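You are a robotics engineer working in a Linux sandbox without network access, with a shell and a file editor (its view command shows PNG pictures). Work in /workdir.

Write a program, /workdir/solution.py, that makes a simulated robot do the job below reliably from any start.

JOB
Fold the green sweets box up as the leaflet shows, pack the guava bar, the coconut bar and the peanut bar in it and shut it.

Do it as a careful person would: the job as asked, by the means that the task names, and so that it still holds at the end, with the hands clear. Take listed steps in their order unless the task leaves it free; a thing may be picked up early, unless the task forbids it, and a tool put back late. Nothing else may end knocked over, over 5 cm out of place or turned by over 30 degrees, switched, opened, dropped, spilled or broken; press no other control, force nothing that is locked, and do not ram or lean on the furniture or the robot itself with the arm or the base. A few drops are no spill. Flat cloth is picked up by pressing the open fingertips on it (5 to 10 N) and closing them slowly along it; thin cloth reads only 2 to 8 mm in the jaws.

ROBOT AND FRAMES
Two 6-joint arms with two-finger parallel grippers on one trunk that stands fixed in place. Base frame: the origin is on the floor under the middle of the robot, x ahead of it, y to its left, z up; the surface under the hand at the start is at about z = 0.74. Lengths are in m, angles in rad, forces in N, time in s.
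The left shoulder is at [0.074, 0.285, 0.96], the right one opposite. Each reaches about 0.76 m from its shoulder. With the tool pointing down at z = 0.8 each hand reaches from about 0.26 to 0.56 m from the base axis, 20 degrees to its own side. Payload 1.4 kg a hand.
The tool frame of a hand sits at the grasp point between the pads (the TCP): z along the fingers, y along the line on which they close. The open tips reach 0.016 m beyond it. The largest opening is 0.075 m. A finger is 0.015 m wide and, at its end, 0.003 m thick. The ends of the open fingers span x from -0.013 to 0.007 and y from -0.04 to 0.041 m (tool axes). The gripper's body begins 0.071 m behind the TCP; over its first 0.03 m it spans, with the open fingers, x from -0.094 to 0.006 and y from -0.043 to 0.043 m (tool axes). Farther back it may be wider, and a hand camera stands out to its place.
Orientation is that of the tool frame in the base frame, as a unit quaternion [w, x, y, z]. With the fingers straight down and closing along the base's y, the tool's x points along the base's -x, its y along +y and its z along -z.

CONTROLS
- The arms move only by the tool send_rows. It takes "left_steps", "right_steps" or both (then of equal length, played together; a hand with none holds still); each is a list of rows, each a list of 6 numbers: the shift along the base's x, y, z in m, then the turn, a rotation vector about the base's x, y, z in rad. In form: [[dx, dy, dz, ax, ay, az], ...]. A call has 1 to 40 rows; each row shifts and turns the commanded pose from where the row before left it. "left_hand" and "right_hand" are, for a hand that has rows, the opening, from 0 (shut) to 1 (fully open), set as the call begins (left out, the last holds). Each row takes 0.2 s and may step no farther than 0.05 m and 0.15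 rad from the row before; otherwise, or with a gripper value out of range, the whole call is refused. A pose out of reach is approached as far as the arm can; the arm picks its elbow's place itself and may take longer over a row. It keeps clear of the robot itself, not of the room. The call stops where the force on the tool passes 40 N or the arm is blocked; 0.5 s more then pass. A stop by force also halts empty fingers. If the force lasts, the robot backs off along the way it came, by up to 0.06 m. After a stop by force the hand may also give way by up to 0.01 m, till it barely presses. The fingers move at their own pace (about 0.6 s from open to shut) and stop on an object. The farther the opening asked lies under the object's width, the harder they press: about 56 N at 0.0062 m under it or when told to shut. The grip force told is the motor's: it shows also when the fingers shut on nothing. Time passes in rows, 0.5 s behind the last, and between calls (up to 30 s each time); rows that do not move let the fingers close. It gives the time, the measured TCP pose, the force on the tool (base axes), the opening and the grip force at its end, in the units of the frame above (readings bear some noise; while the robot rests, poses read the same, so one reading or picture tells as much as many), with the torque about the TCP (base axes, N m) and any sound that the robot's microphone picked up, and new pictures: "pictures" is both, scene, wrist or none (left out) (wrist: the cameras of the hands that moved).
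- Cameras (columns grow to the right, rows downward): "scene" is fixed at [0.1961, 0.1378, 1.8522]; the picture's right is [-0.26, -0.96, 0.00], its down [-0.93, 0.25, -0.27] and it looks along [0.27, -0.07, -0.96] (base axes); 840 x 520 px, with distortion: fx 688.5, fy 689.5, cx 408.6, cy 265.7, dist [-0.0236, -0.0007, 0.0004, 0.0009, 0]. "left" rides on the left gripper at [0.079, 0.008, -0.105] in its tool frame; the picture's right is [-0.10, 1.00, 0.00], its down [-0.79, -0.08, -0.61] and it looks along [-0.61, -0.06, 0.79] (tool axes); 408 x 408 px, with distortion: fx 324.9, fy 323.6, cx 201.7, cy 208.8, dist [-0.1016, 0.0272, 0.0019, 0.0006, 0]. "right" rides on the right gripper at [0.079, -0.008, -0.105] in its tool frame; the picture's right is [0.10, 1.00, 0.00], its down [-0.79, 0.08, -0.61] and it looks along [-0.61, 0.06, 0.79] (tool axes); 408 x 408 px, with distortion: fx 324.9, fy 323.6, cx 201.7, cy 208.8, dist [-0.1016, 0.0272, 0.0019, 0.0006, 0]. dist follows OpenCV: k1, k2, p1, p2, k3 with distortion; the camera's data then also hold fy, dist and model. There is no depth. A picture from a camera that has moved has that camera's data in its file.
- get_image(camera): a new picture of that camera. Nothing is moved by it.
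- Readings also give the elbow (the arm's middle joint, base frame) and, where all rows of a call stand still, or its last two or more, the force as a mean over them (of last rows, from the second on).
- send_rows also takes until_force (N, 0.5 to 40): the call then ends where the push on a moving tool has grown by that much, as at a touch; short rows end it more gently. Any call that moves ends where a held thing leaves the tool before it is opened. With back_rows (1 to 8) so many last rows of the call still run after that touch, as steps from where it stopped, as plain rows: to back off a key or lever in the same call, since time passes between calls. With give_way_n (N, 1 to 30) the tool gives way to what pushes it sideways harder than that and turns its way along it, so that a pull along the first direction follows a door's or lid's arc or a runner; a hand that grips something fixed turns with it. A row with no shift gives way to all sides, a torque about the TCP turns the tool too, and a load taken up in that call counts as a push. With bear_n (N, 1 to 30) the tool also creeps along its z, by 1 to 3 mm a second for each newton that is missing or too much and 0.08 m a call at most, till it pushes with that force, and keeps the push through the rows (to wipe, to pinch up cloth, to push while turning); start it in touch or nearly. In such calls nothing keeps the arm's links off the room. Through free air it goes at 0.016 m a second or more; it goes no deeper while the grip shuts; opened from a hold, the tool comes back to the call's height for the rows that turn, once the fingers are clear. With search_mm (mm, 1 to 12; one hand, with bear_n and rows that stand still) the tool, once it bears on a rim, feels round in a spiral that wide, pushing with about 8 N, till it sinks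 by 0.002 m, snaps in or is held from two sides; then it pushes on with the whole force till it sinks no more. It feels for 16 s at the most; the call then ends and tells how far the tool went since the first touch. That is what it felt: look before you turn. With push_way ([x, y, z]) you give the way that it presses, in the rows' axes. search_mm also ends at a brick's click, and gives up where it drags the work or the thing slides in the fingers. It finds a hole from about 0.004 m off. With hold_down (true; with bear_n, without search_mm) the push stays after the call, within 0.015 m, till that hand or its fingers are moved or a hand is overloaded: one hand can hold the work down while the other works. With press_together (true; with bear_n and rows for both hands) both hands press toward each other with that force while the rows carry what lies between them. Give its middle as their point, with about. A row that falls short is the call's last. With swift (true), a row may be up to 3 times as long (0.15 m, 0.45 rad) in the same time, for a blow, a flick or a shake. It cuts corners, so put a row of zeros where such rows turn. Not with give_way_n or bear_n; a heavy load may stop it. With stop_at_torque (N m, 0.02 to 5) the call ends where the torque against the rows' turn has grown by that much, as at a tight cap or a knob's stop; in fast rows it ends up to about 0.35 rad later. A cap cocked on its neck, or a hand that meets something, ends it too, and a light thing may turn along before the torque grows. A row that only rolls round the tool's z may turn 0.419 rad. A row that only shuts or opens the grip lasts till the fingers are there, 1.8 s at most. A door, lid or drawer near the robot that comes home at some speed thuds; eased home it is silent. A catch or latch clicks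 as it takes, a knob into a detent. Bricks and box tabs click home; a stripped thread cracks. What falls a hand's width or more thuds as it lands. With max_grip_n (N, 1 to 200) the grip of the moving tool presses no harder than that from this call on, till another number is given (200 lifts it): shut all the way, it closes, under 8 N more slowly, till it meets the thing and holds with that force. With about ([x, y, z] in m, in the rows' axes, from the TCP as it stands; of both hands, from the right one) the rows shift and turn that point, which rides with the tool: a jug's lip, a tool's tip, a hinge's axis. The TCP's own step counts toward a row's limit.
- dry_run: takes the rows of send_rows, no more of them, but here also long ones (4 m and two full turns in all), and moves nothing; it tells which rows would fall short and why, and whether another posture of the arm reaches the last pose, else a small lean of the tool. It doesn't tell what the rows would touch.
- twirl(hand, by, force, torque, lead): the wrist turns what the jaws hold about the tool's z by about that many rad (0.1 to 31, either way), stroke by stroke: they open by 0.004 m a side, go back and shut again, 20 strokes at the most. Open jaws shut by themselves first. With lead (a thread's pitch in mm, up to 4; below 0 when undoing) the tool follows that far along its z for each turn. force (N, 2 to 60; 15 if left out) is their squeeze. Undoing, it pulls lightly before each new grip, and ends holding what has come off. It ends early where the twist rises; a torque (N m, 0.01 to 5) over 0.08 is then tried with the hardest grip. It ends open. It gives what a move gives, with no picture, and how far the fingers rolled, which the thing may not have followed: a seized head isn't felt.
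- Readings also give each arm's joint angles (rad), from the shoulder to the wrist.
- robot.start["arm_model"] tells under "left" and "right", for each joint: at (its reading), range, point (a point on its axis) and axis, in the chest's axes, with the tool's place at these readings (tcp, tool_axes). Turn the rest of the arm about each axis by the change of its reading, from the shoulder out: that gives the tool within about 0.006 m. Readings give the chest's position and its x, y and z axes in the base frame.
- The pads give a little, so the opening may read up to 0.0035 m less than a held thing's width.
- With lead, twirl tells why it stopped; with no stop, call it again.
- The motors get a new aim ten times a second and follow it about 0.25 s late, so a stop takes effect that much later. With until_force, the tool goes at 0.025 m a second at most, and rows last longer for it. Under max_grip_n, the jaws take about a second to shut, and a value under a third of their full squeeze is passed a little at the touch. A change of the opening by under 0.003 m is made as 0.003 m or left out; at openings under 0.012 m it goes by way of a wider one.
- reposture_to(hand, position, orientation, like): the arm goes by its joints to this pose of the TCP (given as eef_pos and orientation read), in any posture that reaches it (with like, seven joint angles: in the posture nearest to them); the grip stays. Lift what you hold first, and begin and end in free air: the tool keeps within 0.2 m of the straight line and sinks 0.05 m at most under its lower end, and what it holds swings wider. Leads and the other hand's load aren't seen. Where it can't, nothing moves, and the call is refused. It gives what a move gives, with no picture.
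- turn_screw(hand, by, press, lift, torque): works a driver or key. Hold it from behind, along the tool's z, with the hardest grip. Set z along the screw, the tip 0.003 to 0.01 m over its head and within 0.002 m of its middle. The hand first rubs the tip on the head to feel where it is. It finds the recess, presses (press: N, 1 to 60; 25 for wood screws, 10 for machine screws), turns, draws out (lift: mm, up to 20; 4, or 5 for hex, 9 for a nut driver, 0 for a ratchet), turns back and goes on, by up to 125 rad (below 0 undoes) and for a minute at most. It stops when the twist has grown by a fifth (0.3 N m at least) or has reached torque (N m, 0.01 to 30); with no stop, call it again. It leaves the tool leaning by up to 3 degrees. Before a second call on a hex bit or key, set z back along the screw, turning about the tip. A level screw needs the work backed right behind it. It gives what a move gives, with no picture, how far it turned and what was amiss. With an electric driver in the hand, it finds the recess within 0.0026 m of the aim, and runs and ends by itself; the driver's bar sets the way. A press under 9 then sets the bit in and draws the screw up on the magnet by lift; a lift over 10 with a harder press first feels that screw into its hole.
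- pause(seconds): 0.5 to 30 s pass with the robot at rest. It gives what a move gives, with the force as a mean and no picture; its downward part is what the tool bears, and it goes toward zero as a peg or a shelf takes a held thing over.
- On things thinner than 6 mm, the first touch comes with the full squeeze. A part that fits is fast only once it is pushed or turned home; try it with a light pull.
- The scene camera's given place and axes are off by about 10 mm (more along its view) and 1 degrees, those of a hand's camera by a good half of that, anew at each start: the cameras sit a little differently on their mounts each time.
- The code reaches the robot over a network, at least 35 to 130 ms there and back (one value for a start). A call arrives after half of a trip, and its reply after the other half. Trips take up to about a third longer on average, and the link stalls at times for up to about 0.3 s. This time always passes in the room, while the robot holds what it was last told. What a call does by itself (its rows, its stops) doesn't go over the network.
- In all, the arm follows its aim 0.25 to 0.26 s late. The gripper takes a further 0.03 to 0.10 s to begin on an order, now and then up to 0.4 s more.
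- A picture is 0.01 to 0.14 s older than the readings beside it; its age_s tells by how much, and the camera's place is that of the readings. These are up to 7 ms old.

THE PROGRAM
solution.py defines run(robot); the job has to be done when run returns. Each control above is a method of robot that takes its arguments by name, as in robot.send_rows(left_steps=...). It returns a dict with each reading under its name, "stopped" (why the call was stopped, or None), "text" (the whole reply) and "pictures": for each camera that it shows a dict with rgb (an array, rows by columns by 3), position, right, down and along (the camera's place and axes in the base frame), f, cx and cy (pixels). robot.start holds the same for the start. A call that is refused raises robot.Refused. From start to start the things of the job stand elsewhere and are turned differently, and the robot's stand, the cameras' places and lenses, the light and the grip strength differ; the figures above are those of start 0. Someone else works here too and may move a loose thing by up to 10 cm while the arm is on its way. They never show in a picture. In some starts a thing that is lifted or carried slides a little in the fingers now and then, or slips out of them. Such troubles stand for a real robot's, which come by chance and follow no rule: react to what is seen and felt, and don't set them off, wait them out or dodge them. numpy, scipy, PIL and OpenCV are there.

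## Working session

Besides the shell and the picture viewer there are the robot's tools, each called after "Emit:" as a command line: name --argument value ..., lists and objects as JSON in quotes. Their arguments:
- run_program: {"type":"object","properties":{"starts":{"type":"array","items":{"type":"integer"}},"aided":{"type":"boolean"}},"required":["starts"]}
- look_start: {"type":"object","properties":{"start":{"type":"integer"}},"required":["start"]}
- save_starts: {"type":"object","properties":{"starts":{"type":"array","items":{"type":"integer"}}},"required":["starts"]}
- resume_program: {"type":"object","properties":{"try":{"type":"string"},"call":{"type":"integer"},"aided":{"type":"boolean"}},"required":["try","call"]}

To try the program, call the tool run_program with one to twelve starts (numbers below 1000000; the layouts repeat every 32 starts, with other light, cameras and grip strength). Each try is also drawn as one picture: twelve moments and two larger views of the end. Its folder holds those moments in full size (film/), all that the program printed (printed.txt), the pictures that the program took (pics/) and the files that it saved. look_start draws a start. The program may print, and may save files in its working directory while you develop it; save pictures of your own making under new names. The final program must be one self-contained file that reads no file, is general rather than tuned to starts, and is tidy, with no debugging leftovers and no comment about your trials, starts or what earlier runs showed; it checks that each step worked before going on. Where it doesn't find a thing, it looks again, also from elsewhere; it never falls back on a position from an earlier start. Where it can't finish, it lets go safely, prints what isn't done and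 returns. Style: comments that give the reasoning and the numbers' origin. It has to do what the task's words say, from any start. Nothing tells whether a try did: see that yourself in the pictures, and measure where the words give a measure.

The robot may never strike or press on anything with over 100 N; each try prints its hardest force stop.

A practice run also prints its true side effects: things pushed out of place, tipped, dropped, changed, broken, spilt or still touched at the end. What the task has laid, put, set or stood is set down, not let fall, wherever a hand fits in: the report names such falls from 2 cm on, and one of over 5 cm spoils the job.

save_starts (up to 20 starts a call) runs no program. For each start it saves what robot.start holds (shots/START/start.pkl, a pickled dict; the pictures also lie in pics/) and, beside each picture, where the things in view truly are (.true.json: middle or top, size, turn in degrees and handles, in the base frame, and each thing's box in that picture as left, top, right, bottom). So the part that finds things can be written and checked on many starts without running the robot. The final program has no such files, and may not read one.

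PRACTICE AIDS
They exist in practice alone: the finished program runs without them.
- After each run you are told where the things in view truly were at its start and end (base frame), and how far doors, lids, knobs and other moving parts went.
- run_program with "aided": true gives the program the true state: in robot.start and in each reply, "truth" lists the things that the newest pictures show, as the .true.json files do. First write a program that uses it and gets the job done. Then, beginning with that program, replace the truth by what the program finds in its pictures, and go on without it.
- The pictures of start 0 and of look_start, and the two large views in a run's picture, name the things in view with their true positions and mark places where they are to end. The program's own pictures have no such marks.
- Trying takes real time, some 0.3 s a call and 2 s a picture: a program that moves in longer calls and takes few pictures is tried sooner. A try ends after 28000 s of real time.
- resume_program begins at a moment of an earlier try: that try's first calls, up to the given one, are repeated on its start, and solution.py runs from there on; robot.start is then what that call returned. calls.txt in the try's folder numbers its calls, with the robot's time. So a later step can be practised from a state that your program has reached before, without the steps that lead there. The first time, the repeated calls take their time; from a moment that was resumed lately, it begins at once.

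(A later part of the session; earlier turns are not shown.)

```bash
cd /workdir && ls && ls src dev && wc -l src/*.py dev/*.py && cat src/10_math.py src/20_arm.py
```

```text
dev
geo0.py
pics
runs
shots
solution.py
src
start0
v
dev:
ba0.py
base.py
bk.py
cal0.py
cal1.py
col0.py
e1.py
e2.py
e3.py
e4.py
e5.py
e6.py
fit0.py
fr0.py
geo.py
hand.py
kin.py
ld.py
mini.py
mk.sh
mont.py
rect0.py
st0.py
st1.py
tcal.py
tip0.py
tip1.py
xp.py

src:
10_math.py
20_arm.py
25_box.py
30_see.py
40_move.py
   62 src/10_math.py
   99 src/20_arm.py
   61 src/25_box.py
  170 src/30_see.py
   89 src/40_move.py
   43 dev/ba0.py
   10 dev/base.py
   35 dev/bk.py
   10 dev/cal0.py
   33 dev/cal1.py
   38 dev/col0.py
   36 dev/e1.py
   12 dev/e2.py
   22 dev/e3.py
   36 dev/e4.py
   23 dev/e5.py
   17 dev/e6.py
   67 dev/fit0.py
   10 dev/fr0.py
   49 dev/geo.py
   54 dev/hand.py
   25 dev/kin.py
    4 dev/ld.py
   20 dev/mini.py
   13 dev/mont.py
   27 dev/rect0.py
   13 dev/st0.py
   12 dev/st1.py
   19 dev/tcal.py
   28 dev/tip0.py
   10 dev/tip1.py
   86 dev/xp.py
 1233 total
import cv2
import numpy as np
from scipy import ndimage
from scipy.optimize import least_squares
from scipy.spatial.transform import Rotation

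HANDS = ("left", "right")
TABLE = 0.74                        # height of the table's top, from the task's sheet
MM = 1e-3
UP = np.array([0.0, 0.0, 1.0])
DOWN = np.diag([-1.0, 1.0, -1.0])   # the tool with its fingers down, closing along y


class Trouble(Exception):
    """A step did not work and cannot be put right."""


# ---------------------------------------------------------------- small geometry

def vec(*values):
    return np.array(values, float)


def unit(v):
    return v / np.linalg.norm(v)


def cross(a, b):
    return np.stack([a[..., 1] * b[..., 2] - a[..., 2] * b[..., 1],
                     a[..., 2] * b[..., 0] - a[..., 0] * b[..., 2],
                     a[..., 0] * b[..., 1] - a[..., 1] * b[..., 0]], -1)


def turn(rotvec):
    return cv2.Rodrigues(np.asarray(rotvec, float))[0]


def turn_of(matrix):
    return Rotation.from_matrix(matrix).as_rotvec()


def rot_x(degrees):
    return turn([np.radians(degrees), 0, 0])


def rot_y(degrees):
    return turn([0, np.radians(degrees), 0])


def rot_z(degrees):
    return turn([0, 0, np.radians(degrees)])


def wrap(degrees):
    return (degrees + 180) % 360 - 180


def blend(a, b, share):
    """The pose that lies this share of the way from pose a to pose b."""
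    return a[0] + (b[0] - a[0]) * share, turn(turn_of(b[1] @ a[1].T) * share) @ a[1]


# ---------------------------------------------------------------- the arms

TIP = vec(0, 0, 0.016)              # the middle between the fingers' ends, in the tool frame


class Arm:
    """One arm's kinematics, with the errors between its motors' readings and its real pose.

    Poses are (place of the fingertips, tool axes). Calibration fills in `offset`, `sag` and `mount`.
    """

    JOINTS = [0, 1, 3, 4, 5, 6]     # the third of the seven readings is no joint on this robot
    # A joint trails its command by friction over stiffness (rad), as measured in free air.
    FRICTION = vec(4, 14, 10, 6, 9, 8) * 1e-3
    STIFFNESS = vec(80, 80, 80, 10, 10, 10)     # N m per rad, from pressing on the table

    def __init__(self, name, start):
        model, chest = start["arm_model"][name], vec(*start["chest position"])
        self.name = name
        self.side = 1 if name == "left" else -1
        self.zero = np.array(model["at"])[self.JOINTS]
        self.limits = np.array(model["range"])[self.JOINTS]
        self.points = np.array(model["point"])[self.JOINTS] + chest
        self.axes = np.array([unit(a) for a in np.array(model["axis"])[self.JOINTS]])
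        self.tcp = np.array(model["tcp"]) + chest
        self.tool = Rotation.from_matrix(np.array(model["tool_axes"]).T).as_matrix()
        self.offset = np.zeros(6)
        self.sag = vec(0, 2, 1, 12, 6, 0) * 1e-3    # rad per N m of the arm's own weight
        self.mount = np.zeros(6)                    # shift and turn of the camera on its bracket
        self.read(start)
        self.command = self.q.copy()                # what the motors were last told
        self.goal = self.q.copy()                   # where they were meant to get by that
        self.lead = np.zeros(6)                     # the share of the command that beats friction
        self.bias = np.zeros(6)                     # the share that beats a steady load
        self.push = np.zeros(3)                     # the force that the fingertips are to exert
        picture = start["pictures"][name]
        place, axes = self.chain(self.q)[:2]
        self.bracket = (axes.T @ (picture["position"] - place), axes.T @ camera_axes(picture))

    def read(self, reply):
        self.q = np.array(reply[self.name + "_joint angles"])[self.JOINTS]
        self.width = reply[self.name + "_gripper_width"]
        self.force = vec(*reply[self.name + "_ft_force"])

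    def chain(self, q):
        """TCP, tool axes, and each joint's point and axis, for an ideal arm."""
        rotation, shift, points, axes = np.eye(3), np.zeros(3), [], []
        for axis, point, angle in zip(self.axes, self.points, q - self.zero):
            points.append(rotation @ point + shift)
            axes.append(rotation @ axis)
            step = turn(axis * angle)
            shift = shift + rotation @ (point - step @ point)
            rotation = rotation @ step
        return rotation @ self.tcp + shift, rotation @ self.tool, np.array(points), np.array(axes)

    def weight(self, q):
        """Torque of the arm's own weight at each joint, from rough link masses (kg)."""
        place, tool, points, axes = self.chain(q)
        masses = vec(0, 1.2, 1.0, 0.4, 0.35, 0.6)
        middles = np.array([points[0], (points[1] + points[2]) / 2, (points[2] + points[3]) / 2,
                            points[4], points[5], place + tool @ vec(-0.044, 0, -0.1)])
        beyond = np.cumsum(masses[::-1])[::-1, None]
        lever = np.cumsum((masses[:, None] * middles)[::-1], 0)[::-1] - beyond * points
        return (cross(lever, -9.81 * UP) * axes).sum(1)

    def real(self, q):
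        return self.chain(q + self.offset + self.sag * self.weight(q))

    def pose(self, q=None):
        place, tool = self.real(self.q if q is None else q)[:2]
        return place + tool @ TIP, tool

    def camera(self, q=None):
        place, tool = self.real(self.q if q is None else q)[:2]
        return (place + tool @ (self.bracket[0] + self.mount[:3]),
                tool @ turn(self.mount[3:]) @ self.bracket[1])

    def jacobian(self, q):
        place, tool, points, axes = self.real(q)
        tip = place + tool @ TIP
        return tip, tool, np.vstack([cross(axes, tip - points).T, axes.T])

    def solve(self, pose, q):
        """The readings at which the hand really has this pose; None if there are none near q."""
        q = q.copy()
        for _ in range(30):
            tip, tool, jacobian = self.jacobian(q)
            miss = np.r_[pose[0] - tip, turn_of(pose[1] @ tool.T)]
            if np.abs(miss).max() < 1e-4:
                return q
            step = np.linalg.solve(jacobian.T @ jacobian + 1e-5 * np.eye(6), jacobian.T @ miss)
            q += step * min(1, 0.4 / np.abs(step).max())
        return None

    def margin(self, q):
        """How far the tightest joint is from its end (rad)."""
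        return np.minimum(q - self.limits[:, 0], self.limits[:, 1] - q).min()
```

```bash
cd /workdir && cat src/25_box.py src/30_see.py src/40_move.py
```

```text
# ---------------------------------------------------------------- the box

CARD = 0.003                        # the card's thickness; the creases bend about its middle
LEFT, RIGHT = -1, 1                 # the box's sides, as signs of its x


def make_panels():
    """Each panel's parent, a point of its crease, the way out from there, and its outline when flat.

    The box's frame: origin under the middle of the floor panel, y toward the lid, z up. The sizes (mm)
    were measured in hand-camera pictures of the flat blank.
    """
    def mirrored(half):
        return half + [(-x, y) for x, y in half[::-1]]

    panels = {
        "floor": (None, (0, 0), (0, 1), mirrored([(83.2, -56.6), (83.2, 56.6)])),
        "front": ("floor", (0, -56.6), (0, -1),
                  mirrored([(3, -108.9), (8, -112), (11, -119.4), (79.8, -119.4), (79.8, -56.6)])),
        "back": ("floor", (0, 56.6), (0, 1), mirrored([(79.8, 56.6), (79.8, 119.4)])),
        "lid": ("back", (0, 119.4), (0, 1), mirrored([(72.1, 119.4), (72.1, 229.1)])),
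        "tuck": ("lid", (0, 229.1), (0, 1),
                 mirrored([(67.3, 229.1), (67.3, 268.5), (64.4, 275.4), (60.2, 280.8), (54.5, 284.3), (48, 286.3)]))}
    ear = [(79.8, 59), (131, 59), (132.5, 63), (132.5, 101.6), (107.5, 115.6), (79.8, 117.3)]
    wing = [(72.1, 121.9), (73.9, 121.9), (88.9, 127), (102, 136.6), (116.4, 153.8), (126, 169.2), (126, 203.9),
            (72.1, 222.9)]
    for side in (LEFT, RIGHT):
        for name, parent, crease, outline in (
                ("front ear", "front", 79.8, [(x, -y) for x, y in ear[::-1]]),
                ("back ear", "back", 79.8, ear),
                ("wing", "lid", 72.1, wing),
                ("outer", "floor", 83.2, [(83.2, -57.9), (146.3, -57.9), (146.3, 57.9), (83.2, 57.9)]),
                ("top", ("outer", side), 146.3, [(146.3, -57.9), (152.9, -53.8), (152.9, 53.8), (146.3, 57.9)]),
                ("inner", ("top", side), 152.9, [(152.9, -53.8), (214.6, -50.7), (214.6, 50.7), (152.9, 53.8)])):
            panels[name, side] = (parent, (side * crease, 0), (side, 0), [(side * x, y) for x, y in outline[::side]])
    return {name: (parent, vec(*crease, 0) * MM + UP * CARD / 2, vec(*out, 0),
                   np.array([(x * MM, y * MM, CARD / 2) for x, y in outline]))
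            for name, (parent, crease, out, outline) in panels.items()}


PANELS = make_panels()
CREASES = list(PANELS)[1:]


def fold(angles):
    """For creases bent by these angles (degrees), each panel's (turn, shift) from its flat place."""
    placed = {"floor": (np.eye(3), np.zeros(3))}
    for name in CREASES:
        parent, crease, out, _ = PANELS[name]
        bend = turn(cross(out, UP) * np.radians(angles.get(name, 0)))
        axes, shift = placed[parent]
        placed[name] = axes @ bend, shift + axes @ (crease - bend @ crease)
    return placed


def on_panel(name, x, y, angles, off=0):
    """Where the blank's point (x, y) lies (mm), taken `off` mm out from the card's outer face."""
    axes, shift = fold(angles)[name]
    return axes @ vec(x, y, -off) + shift / MM


# ---------------------------------------------------------------- cameras

def camera_axes(picture):
    axes = np.array([picture["right"], picture["down"], picture["along"]]).T
    return Rotation.from_matrix(axes).as_matrix()


def project(points, picture, camera):
    """Pixels of points seen from camera = (place, axes); far outside for points that are out of view."""
    local = (points - camera[0]) @ camera[1]
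    depth = np.maximum(local[..., 2], 1e-3)
    x, y = local[..., 0] / depth, local[..., 1] / depth
    k1, k2, p1, p2, k3 = picture["dist"]
    r = np.minimum(x * x + y * y, 2.0)
    gain = 1 + r * (k1 + r * (k2 + r * k3))
    u = picture["f"] * (x * gain + 2 * p1 * x * y + p2 * (r + 2 * x * x)) + picture["cx"]
    v = picture["fy"] * (y * gain + p1 * (r + 2 * y * y) + 2 * p2 * x * y) + picture["cy"]
    return np.stack([u, v], -1)


def sample(image, pixels):
    pixels = np.clip(pixels, -1e4, 1e4).astype(np.float32)
    return cv2.remap(image, pixels[..., 0], pixels[..., 1], cv2.INTER_LINEAR)


def is_green(rgb):
    red, green = rgb[..., 0], rgb[..., 1]
    return (green > 1.2 * red + 3) & (green > 40)


def is_table(rgb):
    red, green = rgb[..., 0], rgb[..., 1]
    return (red > 0.85 * green) & (red > 85)


# The flat blank's outline for x >= 0 (mm; origin in the middle of the floor panel, y toward the lid),
# measured in hand-camera pictures.
HALF = MM * np.array([
    (0, -108.6), (5.4, -109.9), (9.6, -114), (11, -119.4), (81.3, -119.4), (81.3, -117.3), (107.5, -115.6),
    (132.5, -101.6), (132.5, -63), (131, -59), (131, -57.9), (149, -57.9), (149, -53.8), (214.6, -50.7),
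    (214.6, 50.7), (149, 53.8), (149, 57.9), (131, 57.9), (131, 59), (132.5, 63), (132.5, 101.6),
    (107.5, 115.6), (81.3, 117.3), (81.3, 120), (73.5, 120), (73.9, 121.9), (88.9, 127), (102, 136.6),
    (116.4, 153.8), (126, 169.2), (126, 203.9), (72.5, 222.9), (72.5, 231), (67.3, 231), (67.3, 268.5),
    (64.4, 275.4), (60.2, 280.8), (54.5, 284.3), (48, 286.3), (0, 286.3)])
OUTLINE = np.vstack([HALF, HALF[-2:0:-1] * [-1, 1]])
CARD = 0.003                        # the card's thickness


def outline_points():
    """Points every 3 mm along the outline, clear of its corners, with their outward normals."""
    points, normals = [], []
    for a, b in zip(OUTLINE, np.roll(OUTLINE, -1, 0)):
        length = np.linalg.norm(b - a)
        along = (b - a) / length
        for s in np.arange(0.003, length - 0.002, 0.003):
            points.append([*(a + along * s), 0])
            normals.append([along[1], -along[0], 0])
    return np.array(points), np.array(normals)


RIM, RIM_NORMALS = outline_points()


def find_edges(picture, pixels, normals, reach):
    """Along each normal, within `reach` pixels, the steepest step from green card to bare table."""
    steps = np.arange(-reach - 4, reach + 4.1, 0.5)
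    profile = sample(picture["rgb"].astype(np.float32), pixels[:, None] + normals[:, None] * steps[:, None])
    gap = 6
    crossing = is_green(profile)[:, :-2 * gap] & is_table(profile)[:, 2 * gap:]
    slope = ndimage.gaussian_filter1d(profile[..., 0], 1.5, axis=1, order=1)[:, gap:-gap]
    score = np.where(crossing, slope, -1)
    best, rows = score.argmax(1), np.arange(len(pixels))
    found = (score[rows, best] > 3) & (best > 0) & (best < score.shape[1] - 1)
    best = np.clip(best, 1, score.shape[1] - 2)
    before, peak, after = slope[rows, best - 1], slope[rows, best], slope[rows, best + 1]
    fine = np.clip(0.5 * (before - after) / (before - 2 * peak + after - 1e-6), -1, 1)
    return found, pixels + normals * (steps[gap:-gap][best] + 0.5 * fine)[:, None]


def fit_flat(picture, camera, reaches=(40, 25, 15, 8, 4, 3)):
    """The camera's pose in the flat blank's frame, from a guess, and how well it is known.

    Returns (camera, square root of the information on its shift and turn), or None.
    """
    for reach in reaches:
        # Of a cut edge that faces the camera the foot borders on the table, of the others the top.
        facing = ((camera[0] - RIM) * RIM_NORMALS).sum(1) > 0
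        points = RIM + np.where(facing, 0, CARD)[:, None] * UP
        pixels = project(points, picture, camera)
        along = project(points + cross(UP, RIM_NORMALS) * MM, picture, camera) - pixels
        normals = along[:, ::-1] * [1, -1] / (np.linalg.norm(along, axis=1)[:, None] + 1e-9)
        outward = project(points + RIM_NORMALS * MM, picture, camera) - pixels
        normals *= np.sign((normals * outward).sum(1))[:, None]
        found, edges = find_edges(picture, pixels, normals, reach)
        if found.sum() < 50:
            return None

        def moved(x, start=camera):
            return start[0] + x[:3], turn(x[3:]) @ start[1]

        def misses(x):
            off = ((project(points[found], picture, moved(x)) - edges[found]) * normals[found]).sum(1)
            return np.r_[off, x[:3] * 8 * reach, x[3:] * 2.5 * reach]

        fit = least_squares(misses, np.zeros(6), loss="soft_l1", f_scale=max(0.5, reach / 8))
        camera = moved(fit.x)
    if np.median(np.abs(fit.fun)) > 0.5:
        return None
    return camera, np.linalg.inv(fit.jac.T @ fit.jac) * 0.5 ** 2


def find_fingertips(pictures):
    """Pixels of the two open fingers' ends. They are dark in every picture; the ground behind changes."""
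    stack = np.array([p["rgb"].max(2) for p in pictures], np.float32)
    image = cv2.GaussianBlur(np.percentile(stack, 75, axis=0), (0, 0), 0.6)
    tips, zoom = [], 4
    for column in (63, 245):        # windows round where the nominal bracket puts the tips
        window = cv2.resize(image[135:245, column:column + 90], None, fx=zoom, fy=zoom)
        dark, light = np.percentile(window[-60:], 15), np.median(window[:100])
        for _ in range(2):
            labels = cv2.connectedComponents((window < (dark + light) / 2).astype(np.uint8))[1]
            rows, columns = np.nonzero(labels == np.bincount(labels[-1])[1:].argmax() + 1)
            top = rows.min()
            middle = columns[rows <= top + 3 * zoom].mean()
            light = np.median(window[max(0, top - 5 * zoom):top - 2 * zoom, int(middle) - 8:int(middle) + 8])
        tips.append((column + (middle + 0.5) / zoom - 0.5, 135 + top / zoom - 0.5))
    return np.array(tips)


# The corners of the open fingertips that the camera sees, from the gripper's given sizes (tool frame).
SEEN_TIPS = np.array([(0.006, -0.0392, 0.016), (0.006, 0.0392, 0.016)])


def calibrate(arms, views, tips, blank):
    """Fit both arms' errors and the blank's place (x, y, turn in degrees) to views of the flat blank.

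    views: (arm, readings, picture, camera in the blank's frame, its covariance); tips: pixels by hand.
    """
    sag = {arm.name: arm.sag.copy() for arm in arms}
    # What the model leaves unexplained: about 1 mm at the fingertips and 0.2 degrees.
    whiten = []
    for arm, q, _, camera, covariance in views:
        lever = camera[1] @ arm.bracket[1].T @ (arm.bracket[0] - TIP)
        spread = np.diag([0.0008] * 3 + [0.003] * 3)
        spread[:3, 3:] = cross(np.eye(3), lever).T * 0.003
        whiten.append(np.linalg.inv(np.linalg.cholesky(covariance + spread @ spread.T)))

    def misses(x):
        out = []
        for arm, part in zip(arms, x[3:].reshape(-1, 18)):
            arm.mount, arm.offset, arm.sag = part[:6], part[6:12], sag[arm.name] + part[12:]
            # The sheet's figures: brackets within 6 mm and 0.6 degrees, hands within a few degrees.
            out += [part[:3] / 0.005, part[3:6] / 0.008, part[6:12] / vec(.02, .04, .04, .06, .025, .025),
                    part[12:] / vec(1e-4, .002, .002, .006, .006, 1e-4)]
            picture = next(v[2] for v in views if v[0] is arm)
            camera = (arm.bracket[0] + part[:3], turn(part[3:6]) @ arm.bracket[1])
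            out.append((project(SEEN_TIPS, picture, camera) - tips[arm.name]).ravel() / 0.7)
        origin, axes = vec(x[0], x[1], TABLE), turn([0, 0, x[2]])
        for (arm, q, _, camera, _), weights in zip(views, whiten):
            place, looks = arm.camera(q)
            out.append(weights @ np.r_[axes.T @ (place - origin) - camera[0],
                                       turn_of(axes.T @ looks @ camera[1].T)])
        return np.concatenate(out)

    guess = np.r_[blank[0], blank[1], np.radians(blank[2]), np.zeros(18 * len(arms))]
    fit = least_squares(misses, guess, loss="soft_l1", f_scale=2.0, x_scale=0.01)
    left_over = misses(fit.x)[-6 * len(views):]
    return vec(fit.x[0], fit.x[1], np.degrees(fit.x[2])), np.sqrt(np.mean(left_over ** 2))


# ---------------------------------------------------------------- moving

class Rig:
    """Both arms: turns wanted real poses into rows, and keeps the readings."""

    def __init__(self, robot):
        self.robot = robot
        self.left, self.right = self.arms = [Arm(name, robot.start) for name in HANDS]
        self.reply = robot.start

    def take(self, reply):
        self.reply = reply
        for arm in self.arms:
            arm.read(reply)
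        return reply

    def path(self, arm, poses, step, ramp=4):
        """Joint readings along straight lines through the poses, `step` m a row at most."""
        q, push, out = arm.goal, arm.push, []
        here = arm.pose(q)
        for pose in poses:
            wanted = np.asarray(pose[2], float) if len(pose) > 2 else np.zeros(3)
            # A row may turn 0.15 rad; slow moves turn more slowly in proportion.
            swing = np.linalg.norm(turn_of(pose[1] @ here[1].T)) / min(0.11, step * 12)
            count = max(1, int(np.ceil(max(np.linalg.norm(pose[0] - here[0]) / step, swing,
                                           np.linalg.norm(wanted - push) / ramp))))
            for i in range(count):
                q = arm.solve(blend(here, pose, (i + 1) / count), q)
                if q is None or arm.margin(q) < 0.03:
                    raise Trouble(f"the {arm.name} hand cannot reach {pose[0].round(3)} {q}")
                out.append((q, push + (wanted - push) * (i + 1) / count))
            here, push = pose, wanted
        return out

    def rows(self, arm, goals):
        rows, before = [], arm.chain(arm.command)[:2]
        for q, push in goals:
            # Friction is met by leading each joint in the way that it is going.
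            arm.lead = np.clip(arm.lead + 1.5 * (q - arm.goal), -arm.FRICTION, arm.FRICTION)
            arm.goal, arm.push, arm.command = q, push, q + arm.lead + arm.bias
            if push.any():
                arm.command += arm.jacobian(q)[2][:3].T @ push / arm.STIFFNESS
            now = arm.chain(arm.command)[:2]
            rows.append(np.r_[now[0] - before[0], turn_of(now[1] @ before[1].T)])
            before = now
        return rows

    def play(self, goals, openings=None, pictures=None, **options):
        """Run lists of joint goals (by arm) together; the shorter list waits at its end."""
        count = max(len(g) for g in goals.values())
        rows = {arm: self.rows(arm, g + g[-1:] * (count - len(g))) for arm, g in goals.items()}
        steps = {arm: [] for arm in goals}
        for i in range(count):
            parts = max(max(np.linalg.norm(r[i][:3]) / 0.048, np.linalg.norm(r[i][3:]) / 0.145) for r in rows.values())
            parts = max(1, int(np.ceil(parts)))
            for arm in goals:
                steps[arm] += [(rows[arm][i] / parts).tolist()] * parts
        count = len(next(iter(steps.values())))
        for first in range(0, count, 40):
            call = {arm.name + "_steps": s[first:first + 40] for arm, s in steps.items()}
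            call.update({arm.name + "_hand": float(np.clip(w / 0.075, 0, 1)) for arm, w in (openings or {}).items()})
            if pictures and first + 40 >= count:
                call["pictures"] = pictures
            reply = self.take(self.robot.send_rows(**call, **options))
            if reply["stopped"] or "short by" in reply["text"]:
                # The robot has dropped the rest of the command; start again from where the arms are.
                for arm in goals:
                    arm.goal, arm.command, arm.lead = arm.q.copy(), arm.q.copy(), np.zeros(6)
                    arm.push = np.zeros(3)
                print("stopped:", reply["stopped"], [l for l in reply["text"].split("\n") if "short by" in l])
                return False
        return True

    def move(self, arm, *poses, step=0.035, ramp=4, opening=None, wait=0, pictures=None, **options):
        goals = self.path(arm, poses, step, ramp) or [(arm.goal, arm.push)]
        return self.play({arm: goals + goals[-1:] * wait}, None if opening is None else {arm: opening},
                         pictures, **options)

    def settle(self, arm, within=0.001, tries=3):
        """Take out what the hand is off its goal, by correcting the command."""
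        for _ in range(tries):
            if np.linalg.norm(arm.pose()[0] - arm.pose(arm.goal)[0]) < within:
                break
            miss = arm.goal - arm.q
            arm.bias = arm.bias + 0.8 * miss
            arm.lead = np.clip(arm.lead + miss, -arm.FRICTION, arm.FRICTION)
            self.play({arm: [(arm.goal, arm.push)]})
```

```bash
cd /workdir && cat dev/xp.py dev/geo.py dev/hand.py dev/mk.sh dev/e6.py dev/mont.py dev/ld.py
```

```text
import pickle, time
np.set_printoptions(suppress=True,precision=1,linewidth=200)
CAL={17:{'left': [[-0.00199, 0.00347, 0.00966, -0.00053, -0.00562, 0.00351], [-0.00639, -0.01762, 0.00164, -0.02271, -0.00391, 0.02237], [-0.0, 0.00152, 0.00112, 0.0152, 0.00798, -0.0]], 'right': [[0.00343, 0.00224, -0.00776, 0.00439, 0.0055, -0.00245], [0.00751, -0.02182, 0.00795, -0.03875, 0.02392, -0.01006], [-0.0, 0.00126, 0.00085, 0.01179, 0.0071, 0.0]]}}
SHORT={'front wall':'F','back wall':'B','lid':'L','tuck flap':'T','right outer wall':'RO','right wall top':'RT','right inner wall':'RI','left outer wall':'LO','left wall top':'LT','left inner wall':'LI','right front ear':'RFE','left front ear':'LFE','right back ear':'RBE','left back ear':'LBE','right lid wing':'RW','left lid wing':'LW'}
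def angles(r): return {SHORT[t['name'][17:]]:t['now'] for t in r.get('truth',[]) if 'now' in t}
RESUME=None
class X(Rig):
    def __init__(s,robot,start=17):
        now=robot.start; S0=pickle.load(open(f'/workdir/shots/{start}/start.pkl','rb'))
        s.robot=robot; s.left,s.right=s.arms=[Arm(h,S0) for h in HANDS]; s.reply=now; s.n=0; s.log=[]
        if RESUME:
            old=pickle.load(open(f'/workdir/runs/{RESUME[0]}/log.pkl','rb')); s.log=[{k:v for k,v in r.items() if k!='pictures'} for r in old[:RESUME[1]]]; s.n=RESUME[1]; r=s.log[-1]
            for a in s.arms:
                a.read(now); a.command=r['cmd'][a.name]; a.goal=r['goal'][a.name]; a.push=r.get('push',{}).get(a.name,np.zeros(3))
        for a in s.arms: a.mount,a.offset,a.sag=map(np.array,CAL[start][a.name])
        s.box=None; s.upd(robot.start if not RESUME else {'truth':__import__('json').load(open(f'/workdir/shots/{start}/pics/000_scene.true.json'))['things']})
    def take(s,r):
        s.n+=1; r['cmd']={a.name:a.command.copy() for a in s.arms}; r['goal']={a.name:a.goal.copy() for a in s.arms}; r['push']={a.name:a.push.copy() for a in s.arms}; s.log.append(r); return Rig.take(s,r)
    def upd(s,r):
        for t in r.get('truth',[]):
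            if t['name']=='green sweets box': s.box=vec(*t['centre'][:2],t['yaw']); s.tilt=t['tilt']
    def P(s,x,y,z,R,F=(0,0,0)): 
        B=rot_z(s.box[2]); return vec(s.box[0],s.box[1],TABLE)+B@vec(x,y,z)*MM, B@R, B@vec(*F)
    def loc(s,p): return rot_z(s.box[2]).T@(p-vec(s.box[0],s.box[1],TABLE))/MM
    def say(s,tag,a=None,upd=False):
        A={k:round(v) for k,v in angles(s.reply).items() if abs(v)>.7}
        b=[(t['centre'],t['yaw'],t['tilt']) for t in s.reply.get('truth',[]) if t['name']=='green sweets box']
        snd=[l for l in s.reply['text'].split('\n') if 'sound' in l or 'click' in l or 'hear' in l]
        print(s.n,tag,*([s.loc(a.pose()[0]),'g',s.loc(a.pose(a.goal)[0]),'F',rot_z(s.box[2]).T@a.force] if a else []),A,*(b[0] if b else []),*snd)
        if upd: s.upd(s.reply)
    def save(s): pickle.dump(s.log,open('log.pkl','wb'))
def tool(yaw=0,pitch=0,roll=0):
    """body side of the fin toward yaw; pitch>0: fingers point toward the body side; roll>0: fingers point to the left of it"""
    return rot_z(yaw)@rot_x(roll)@rot_y(-pitch)@DOWN
def run(robot):
    x=X(robot)
    try: exp(x)
    finally: x.save()
def say(s,tag,a=None,upd=False):
    A=' '.join(f'{k}{v:.0f}' for k,v in sorted(angles(s.reply).items()) if abs(v)>1.5)
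    b=[t for t in s.reply.get('truth',[]) if t['name']=='green sweets box']; bs=''
    if b:
        d=s.loc(vec(*b[0]['centre']))-[0,0,1.2]; dy=wrap(b[0]['yaw']-s.box[2])
        if np.abs(d).max()>1.4 or abs(dy)>0.5 or b[0]['tilt']: bs='BOX %.0f %.0f %.0f y%.0f t%s'%(*d,dy,b[0]['tilt'])
    snd=[l for l in s.reply['text'].split('\n') if 'sound' in l or 'click' in l or 'hear' in l]
    f=lambda v:','.join('%.0f'%u for u in v)
    print(s.n,tag,*([f(s.loc(a.pose()[0])),'g',f(s.loc(a.pose(a.goal)[0])),'F',f(rot_z(s.box[2]).T@a.force)] if a else []),A,bs,*snd)
    if upd: s.upd(s.reply)
X.say=say
def both(s,l,r,step=.005,**k):
    g={s.left:s.path(s.left,l,step),s.right:s.path(s.right,r,step)}
    return s.play(g,**k)
X.both=both

def hand(body,lx=0,ly=0): return turn(np.radians([-ly,lx,0]))@rot_z(body)@DOWN
def mir(Rm): return np.diag([-1.,1,1])@Rm@np.diag([1.,-1,1])
def go(s,a,*ps,step=35,tag=None,opening=None,**k):
    ok=s.move(a,*[s.P(*p) for p in ps],step=step*MM,opening=None if opening is None else opening*MM,pictures=k.pop('pictures','wrist' if tag else None),**k)
    if tag: s.say(tag,a)
    return ok
X.go=go
def hold(s,a,X_,Y,H,F=18,z=3):
    s.go(a,(X_,Y,z+25,H)); s.go(a,(X_,Y,z-2,H),(X_,Y,z-2,H,(0,0,-F)),step=6); a.held=(X_,Y,z-2,H,F)
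def lift_off(s,a,up=25):
    X_,Y,z,H,F=a.held; s.go(a,(X_,Y,z,H),(X_,Y,z+up,H),step=10,ramp=6)
X.hold=hold; X.lift_off=lift_off
def flat_lift(x,a,hinge,out,Lw,H,tmax,N=9,tag='lift'):
    o=x.left if a is x.right else x.right
    hinge,out=vec(*hinge,0),vec(*out,0)
    def at(t,N=N,down=0,gap=0,dz=0):
        c,s=np.cos(np.radians(t)),np.sin(np.radians(t)); d=out*c+UP*s
        return x.P(*(hinge+d*Lw+out*(2+gap)+UP*dz),H,-N*d-down*UP)
    x.move(a,at(0,0,0,4,25)); x.move(a,at(0,0,0,3,4),at(0,0,3,3,0),step=.005)
    hp=o.held
    g={o:x.path(o,[x.P(*hp[:4],out*N*.5-hp[4]*UP)],.005,.5),a:x.path(a,[at(0,N,3)],.005,.8)}
    x.play(g); x.say(tag+' pre',a)
    x.move(a,*[at(t,N,max(0,3-t/4)) for t in [1,2,3,4.5,6,8,10,12,15,*range(18,tmax+1,4)]],step=.04,pictures='wrist'); x.say(tag+' up',a)
    g={o:x.path(o,[x.P(*hp[:4],-hp[4]*UP)],.005),a:x.path(a,[at(tmax,0),at(tmax,0,0,25,5)],.02)}
    x.play(g,pictures='wrist'); x.say(tag+' off',a)
X.flat_lift=flat_lift
def two(s,ls,rs,step=5,tag=None,ramp=4,**k):
    g={s.left:s.path(s.left,[s.P(*p) for p in ls],step*MM,ramp) or [(s.left.goal,s.left.push)],s.right:s.path(s.right,[s.P(*p) for p in rs],step*MM,ramp) or [(s.right.goal,s.right.push)]}
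    ok=s.play(g,pictures='wrist' if tag else None,**k)
    if tag: s.say(tag,s.left); print('    R',s.loc(s.right.pose()[0]).round(),'g',s.loc(s.right.pose(s.right.goal)[0]).round())
    return ok
X.two=two
exec(open('/workdir/dev/ld.py').read())
S=start(17); A={h:Arm(h,S) for h in HANDS}; L,R=A['left'],A['right']
def grid(a,b,n): return [np.array(a)+(np.array(b)-np.array(a))*t for t in np.linspace(0,1,n)]
def balls(a,q):
    p,Rm,P,X=a.real(q); s=a.side; out=[]
    def add(name,pts,r,tool=True):
        for c in pts: out.append((name,*(p+Rm@(np.array(c)*MM) if tool else c),r*MM))
    add('tip',grid((2,0,12),(0,0,-10),3),6)
    add('fin',grid((-3,0,-25),(-20,0,-20),2),10); add('fin',grid((-8,0,-45),(-40,0,-45),3),14);add('fin',grid((-12,0,-62),(-60,0,-62),3),17)
    for y in (-28,0,28): add('body',grid((-9,y,-86),(-79,y,-86),4),16)
    add('motor',grid((-44,0,-115),(-44,0,-190),4),32)
    add('cam',[(82,8*s,-110)],22); add('boom',grid((0,0,-110),(65,8*s,-110),6),6)
    add('j5',grid(P[4],P[4]-X[4]*.03*np.sign(-X[4]@(P[4]-P[5])),2),38,False)
    add('j4',grid(P[3]-X[3]*.01,P[3]+X[3]*.01,2),38,False)
    add('fore',grid(P[3],P[2],7)[1:],38,False)
    return [o[0] for o in out],np.array([o[1:] for o in out])
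def dist(ql,qr):
    n1,b1=balls(L,ql); n2,b2=balls(R,qr)
    d=np.linalg.norm(b1[:,None,:3]-b2[None,:,:3],axis=2)-b1[:,None,3]-b2[None,:,3]
    i,j=np.unravel_index(d.argmin(),d.shape); return round(d[i,j]*1000),(n1[i],n2[j])
def tool(yaw=0,pitch=0,roll=0): return rot_z(yaw)@rot_x(roll)@rot_y(-pitch)@DOWN
BOX=[.395,-.019,-77]
def P(x,y,z,Rm): B=rot_z(BOX[2]); return vec(BOX[0],BOX[1],TABLE)+B@vec(x,y,z)*MM,B@Rm
def ik(a,pose):
    j1=np.arctan2(pose[0][1]-.3*a.side,pose[0][0]-.06)
    best=None
    for roll in (0,1.5,-1.5):
        q=a.solve(pose,vec(j1,.5,1.4,1.0,1.57,roll))
        if q is not None and (best is None or a.margin(q)>a.margin(best)): best=q
    return best
def check(pl,pr):
    ql,qr=ik(L,pl),ik(R,pr)
    if ql is None or qr is None: return ql,qr
    low=[round(float((b[3:,2]-b[3:,3]).min()-TABLE)*1000) for b in (balls(L,ql)[1],balls(R,qr)[1])]
    return round(L.margin(ql),2),round(R.margin(qr),2),dist(ql,qr),low
exec(open('/workdir/dev/hand.py').read())
BOX=[.38,0,-90]
def show(tag,angles,l=None,r=None):
    """l, r = (x,y,z,R[,opening mm])"""
    qs={};s=tag+':'
    for a,p in ((L,l),(R,r)):
        if p is None: continue
        q=ik(a,P(*p[:4])); qs[a]=q
        if q is None: s+=f' {a.name[0].upper()} NOIK'
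        else:
            m=np.minimum(q-a.limits[:,0],a.limits[:,1]-q); s+=f' {a.name[0].upper()} m{m.min():.2f}j{m.argmin()+1}'
        s+=' '+' '.join(f'{k}{v}' for k,v in sorted(clear(p[:3],p[3],angles,p[4] if len(p)>4 else 0,a.side).items()) if not (k.startswith('tip') and v>3))
    if len(qs)==2 and all(q is not None for q in qs.values()): s+=' | %d %s'%dist(qs[L],qs[R])
    print(s)
# offline clearance checker: hand point cloud against panels
def _cloud(open_mm,side):
    pts=[];nm=[]
    def add(n,p): pts.extend(p); nm.extend([n]*len(p))
    zs=np.r_[np.arange(16,-20,-3.),np.arange(-20,-72,-5.)]
    xs=np.interp(-zs,[-16,0,22,42,50,72],[-4,-19,-43,-75,-94,-94])
    for z,x0 in zip(zs,xs):
        t=3+.22*(16-z)
        for s in (-1,1):
            n='tip' if z>-5 else 'fin'
            y0=s*open_mm/2
            X=np.linspace(x0,7,max(2,int((7-x0)/5)+1))
            tt=np.minimum(t,3+(X-x0)*.6+ (t if z<-48 else 0))
            add(n,[(x,y0+s*u,z) for x,u in zip(X,tt)]); 
            if open_mm>3: add(n,[(x,y0,z) for x in X])
            add(n,[(7,y0+s*u,z) for u in np.linspace(0,t,max(2,int(t/4)+1))]); add(n,[(x0,y0,z)])
    def box(n,lo,hi,d=7):
        g=[np.linspace(a,b,max(2,int((b-a)/d)+1)) for a,b in zip(lo,hi)]
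        G=np.stack(np.meshgrid(*g),-1).reshape(-1,3); on=((G==lo)|(G==hi)).any(1); add(n,G[on].tolist())
    box('body',(-94,-43,-88),(7,43,-71))
    for z in np.arange(-95,-200,-8): add('motor',[(-44+31*np.cos(a),31*np.sin(a),z) for a in np.arange(0,6.28,.25)])
    box('cam',(70,8*side-15,-132),(100,8*side+15,-100)); add('boom',[(x,8*side*max(x,0)/79+dy,-123) for x in range(-10,72,4) for dy in (-4,4)])
    return np.array(nm),np.array(pts)*MM
_C={}
def cloud(open_mm,side):
    k=(round(open_mm),side)
    if k not in _C: _C[k]=_cloud(*k)
    return _C[k]
def pdist(P,poly):
    a=poly[:,:2]; b=np.roll(a,-1,0); d=b-a; w=P[:,None,:2]-a
    t=np.clip((w*d).sum(2)/(d*d).sum(1),0,1); e=np.linalg.norm(w-t[...,None]*d,axis=2).min(1)
    cr=((a[:,1]>P[:,None,1])!=(b[:,1]>P[:,None,1]))&(P[:,None,0]<a[:,0]+d[:,0]*(P[:,None,1]-a[:,1])/(d[:,1]+1e-12))
    e=np.where(cr.sum(1)%2==1,0,e)
    return np.hypot(e,np.abs(P[:,2]-CARD/2))-CARD/2
def nm(k): return k if isinstance(k,str) else ('R' if k[1]>0 else 'L')+k[0].replace(' ','')
def clear(tip,Rm,angles,open_mm=0,side=1,lim=10):
    """tip (mm) and tool axes in the box frame -> close (part,panel) pairs in mm"""
    names,pts=cloud(open_mm,side); W=np.array(tip)*MM+(pts-TIP)@Rm.T; out={}
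    for k,(ax,sh) in fold(angles).items():
        loc=(W-sh)@ax; poly=PANELS[k][3]
        near=((loc>poly.min(0)-lim*MM-CARD)&(loc<poly.max(0)+lim*MM+CARD)).all(1)
        if not near.any(): continue
        d=pdist(loc[near],poly)/MM
        for n in set(names[near]):
            m=d[names[near]==n].min()
            if m<lim: out[n+'/'+nm(k)]=round(float(m))
    for n in ('fin','body','motor','cam'):
        m=W[names==n,2].min()/MM
        if m<lim: out[n+'/table']=round(float(m))
    return out
def hand(body,lx=0,ly=0):
    """body side toward yaw `body` (box frame); the hand leans by lx toward +x and ly toward +y (degrees)"""
    return turn(np.radians([-ly,lx,0]))@rot_z(body)@DOWN
def mir(Rm): return np.diag([-1.,1,1])@Rm@np.diag([1.,-1,1])
cd /workdir; cat src/10_math.py src/20_arm.py src/25_box.py src/30_see.py src/40_move.py dev/xp.py $1 > solution.py
def exp(x):
    L,R=x.left,x.right
    HL,HR=hand(80,-15,0),hand(100,15,0)
    x.go(L,(-150,0,150,HL),opening=0); x.go(R,(150,0,150,HR),opening=0)
    def pt(a,s,c=(0,0)): return c[0]+s*105*np.cos(np.radians(a)),c[1]+s*105*np.sin(np.radians(a))
    x.two([(*pt(0,-1),25,HL)],[(*pt(0,1),25,HR)],step=30)
    D=(0,0,-5)
    x.two([(*pt(0,-1),2,HL),(*pt(0,-1),2,HL,D)],[(*pt(0,1),2,HR),(*pt(0,1),2,HR,D)],tag='down')
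    for A in ((-5,-10,-15,-20),(-25,-30,-35,-40),(-35,-30,-25,-20,-15,-10,-5,0)):
        x.two([(*pt(a,-1),2,HL,D) for a in A],[(*pt(a,1),2,HR,D) for a in A],step=10,tag=f'rot{A[-1]}')
    x.two([(*pt(0,-1,(-50,0)),2,HL,D)],[(*pt(0,1,(-50,0)),2,HR,D)],step=10,tag='x-50')
    x.two([(*pt(0,-1,(0,20)),2,HL,D)],[(*pt(0,1,(0,20)),2,HR,D)],step=10,tag='x0y20')
    x.two([(*pt(0,-1,(0,20)),2,HL),(*pt(0,-1,(0,20)),60,HL)],[(*pt(0,1,(0,20)),2,HR),(*pt(0,1,(0,20)),60,HR)],step=10,tag='up')
    x.upd(x.reply); print(x.box)
    x.go(R,(80,-130,80,hand(175)),opening=0)
    x.hold(L,20,25,hand(70,-30,5))
    x.flat_lift(R,(35,-56.6),(0,-1),62.8,hand(178,0,-14),62)
import sys,cv2,numpy as np,os
def mont(files,out,cols=4,w=408):
    ims=[]
    for f in files:
        im=cv2.imread(f); s=w/im.shape[1]; im=cv2.resize(im,None,fx=s,fy=s,interpolation=cv2.INTER_AREA if s<1 else cv2.INTER_CUBIC)
        cv2.putText(im,os.path.basename(f)[:-4],(4,14),0,.45,(0,0,255),1); ims.append(im)
    rows=[]
    for i in range(0,len(ims),cols):
        r=ims[i:i+cols]; h=max(a.shape[0] for a in r)
        r=[cv2.copyMakeBorder(a,0,h-a.shape[0],0,w-a.shape[1],0) for a in r]+[np.zeros((h,w,3),np.uint8)]*(cols-len(r))
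        rows.append(np.hstack(r))
    cv2.imwrite(out,np.vstack(rows))
if __name__=='__main__': mont(sys.argv[3:],'/workdir/v/m.png',int(sys.argv[1]),int(sys.argv[2]))
import pickle,time,sys,re,glob,json
exec(''.join(open(f'/workdir/src/{n}.py').read() for n in ('10_math','20_arm','25_box','30_see')))
np.set_printoptions(suppress=True,precision=2,linewidth=200)
def start(s): return pickle.load(open(f'/workdir/shots/{s}/start.pkl','rb'))
```

```bash
cd /workdir && ls runs && ls runs/022_start17 runs/022_start17/film && ls v | head -80 && ls start0/pics pics
```

```text
003_start17
004_start15
004_start17
004_start30
005_start17
006_start17
007_start17
008_start17
009_start17
010_start17
011_start17
012_start17
013_start17
014_start17
015_start17
016_start17
017_start17
018_start17
019_start17
020_start17
021_start17
022_start17
runs/022_start17:
calls.txt
film
film.png
log.pkl
pics
printed.txt
solution.py

runs/022_start17/film:
00_0s.png
01_6s.png
02_6s.png
03_11s.png
04_17s.png
05_25s.png
06_25s.png
07_30s.png
08_35s.png
09_42s.png
10_42s.png
11_42s.png
a.png
avg.npy
half.npy
leaf.png
m.png
m0.png
m1.png
m2.png
m3.png
r0.png
views.pkl
views2.pkl
pics:

start0/pics:
000_left.json
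000_left.png
000_right.json
000_right.png
000_scene.json
000_scene.png
```

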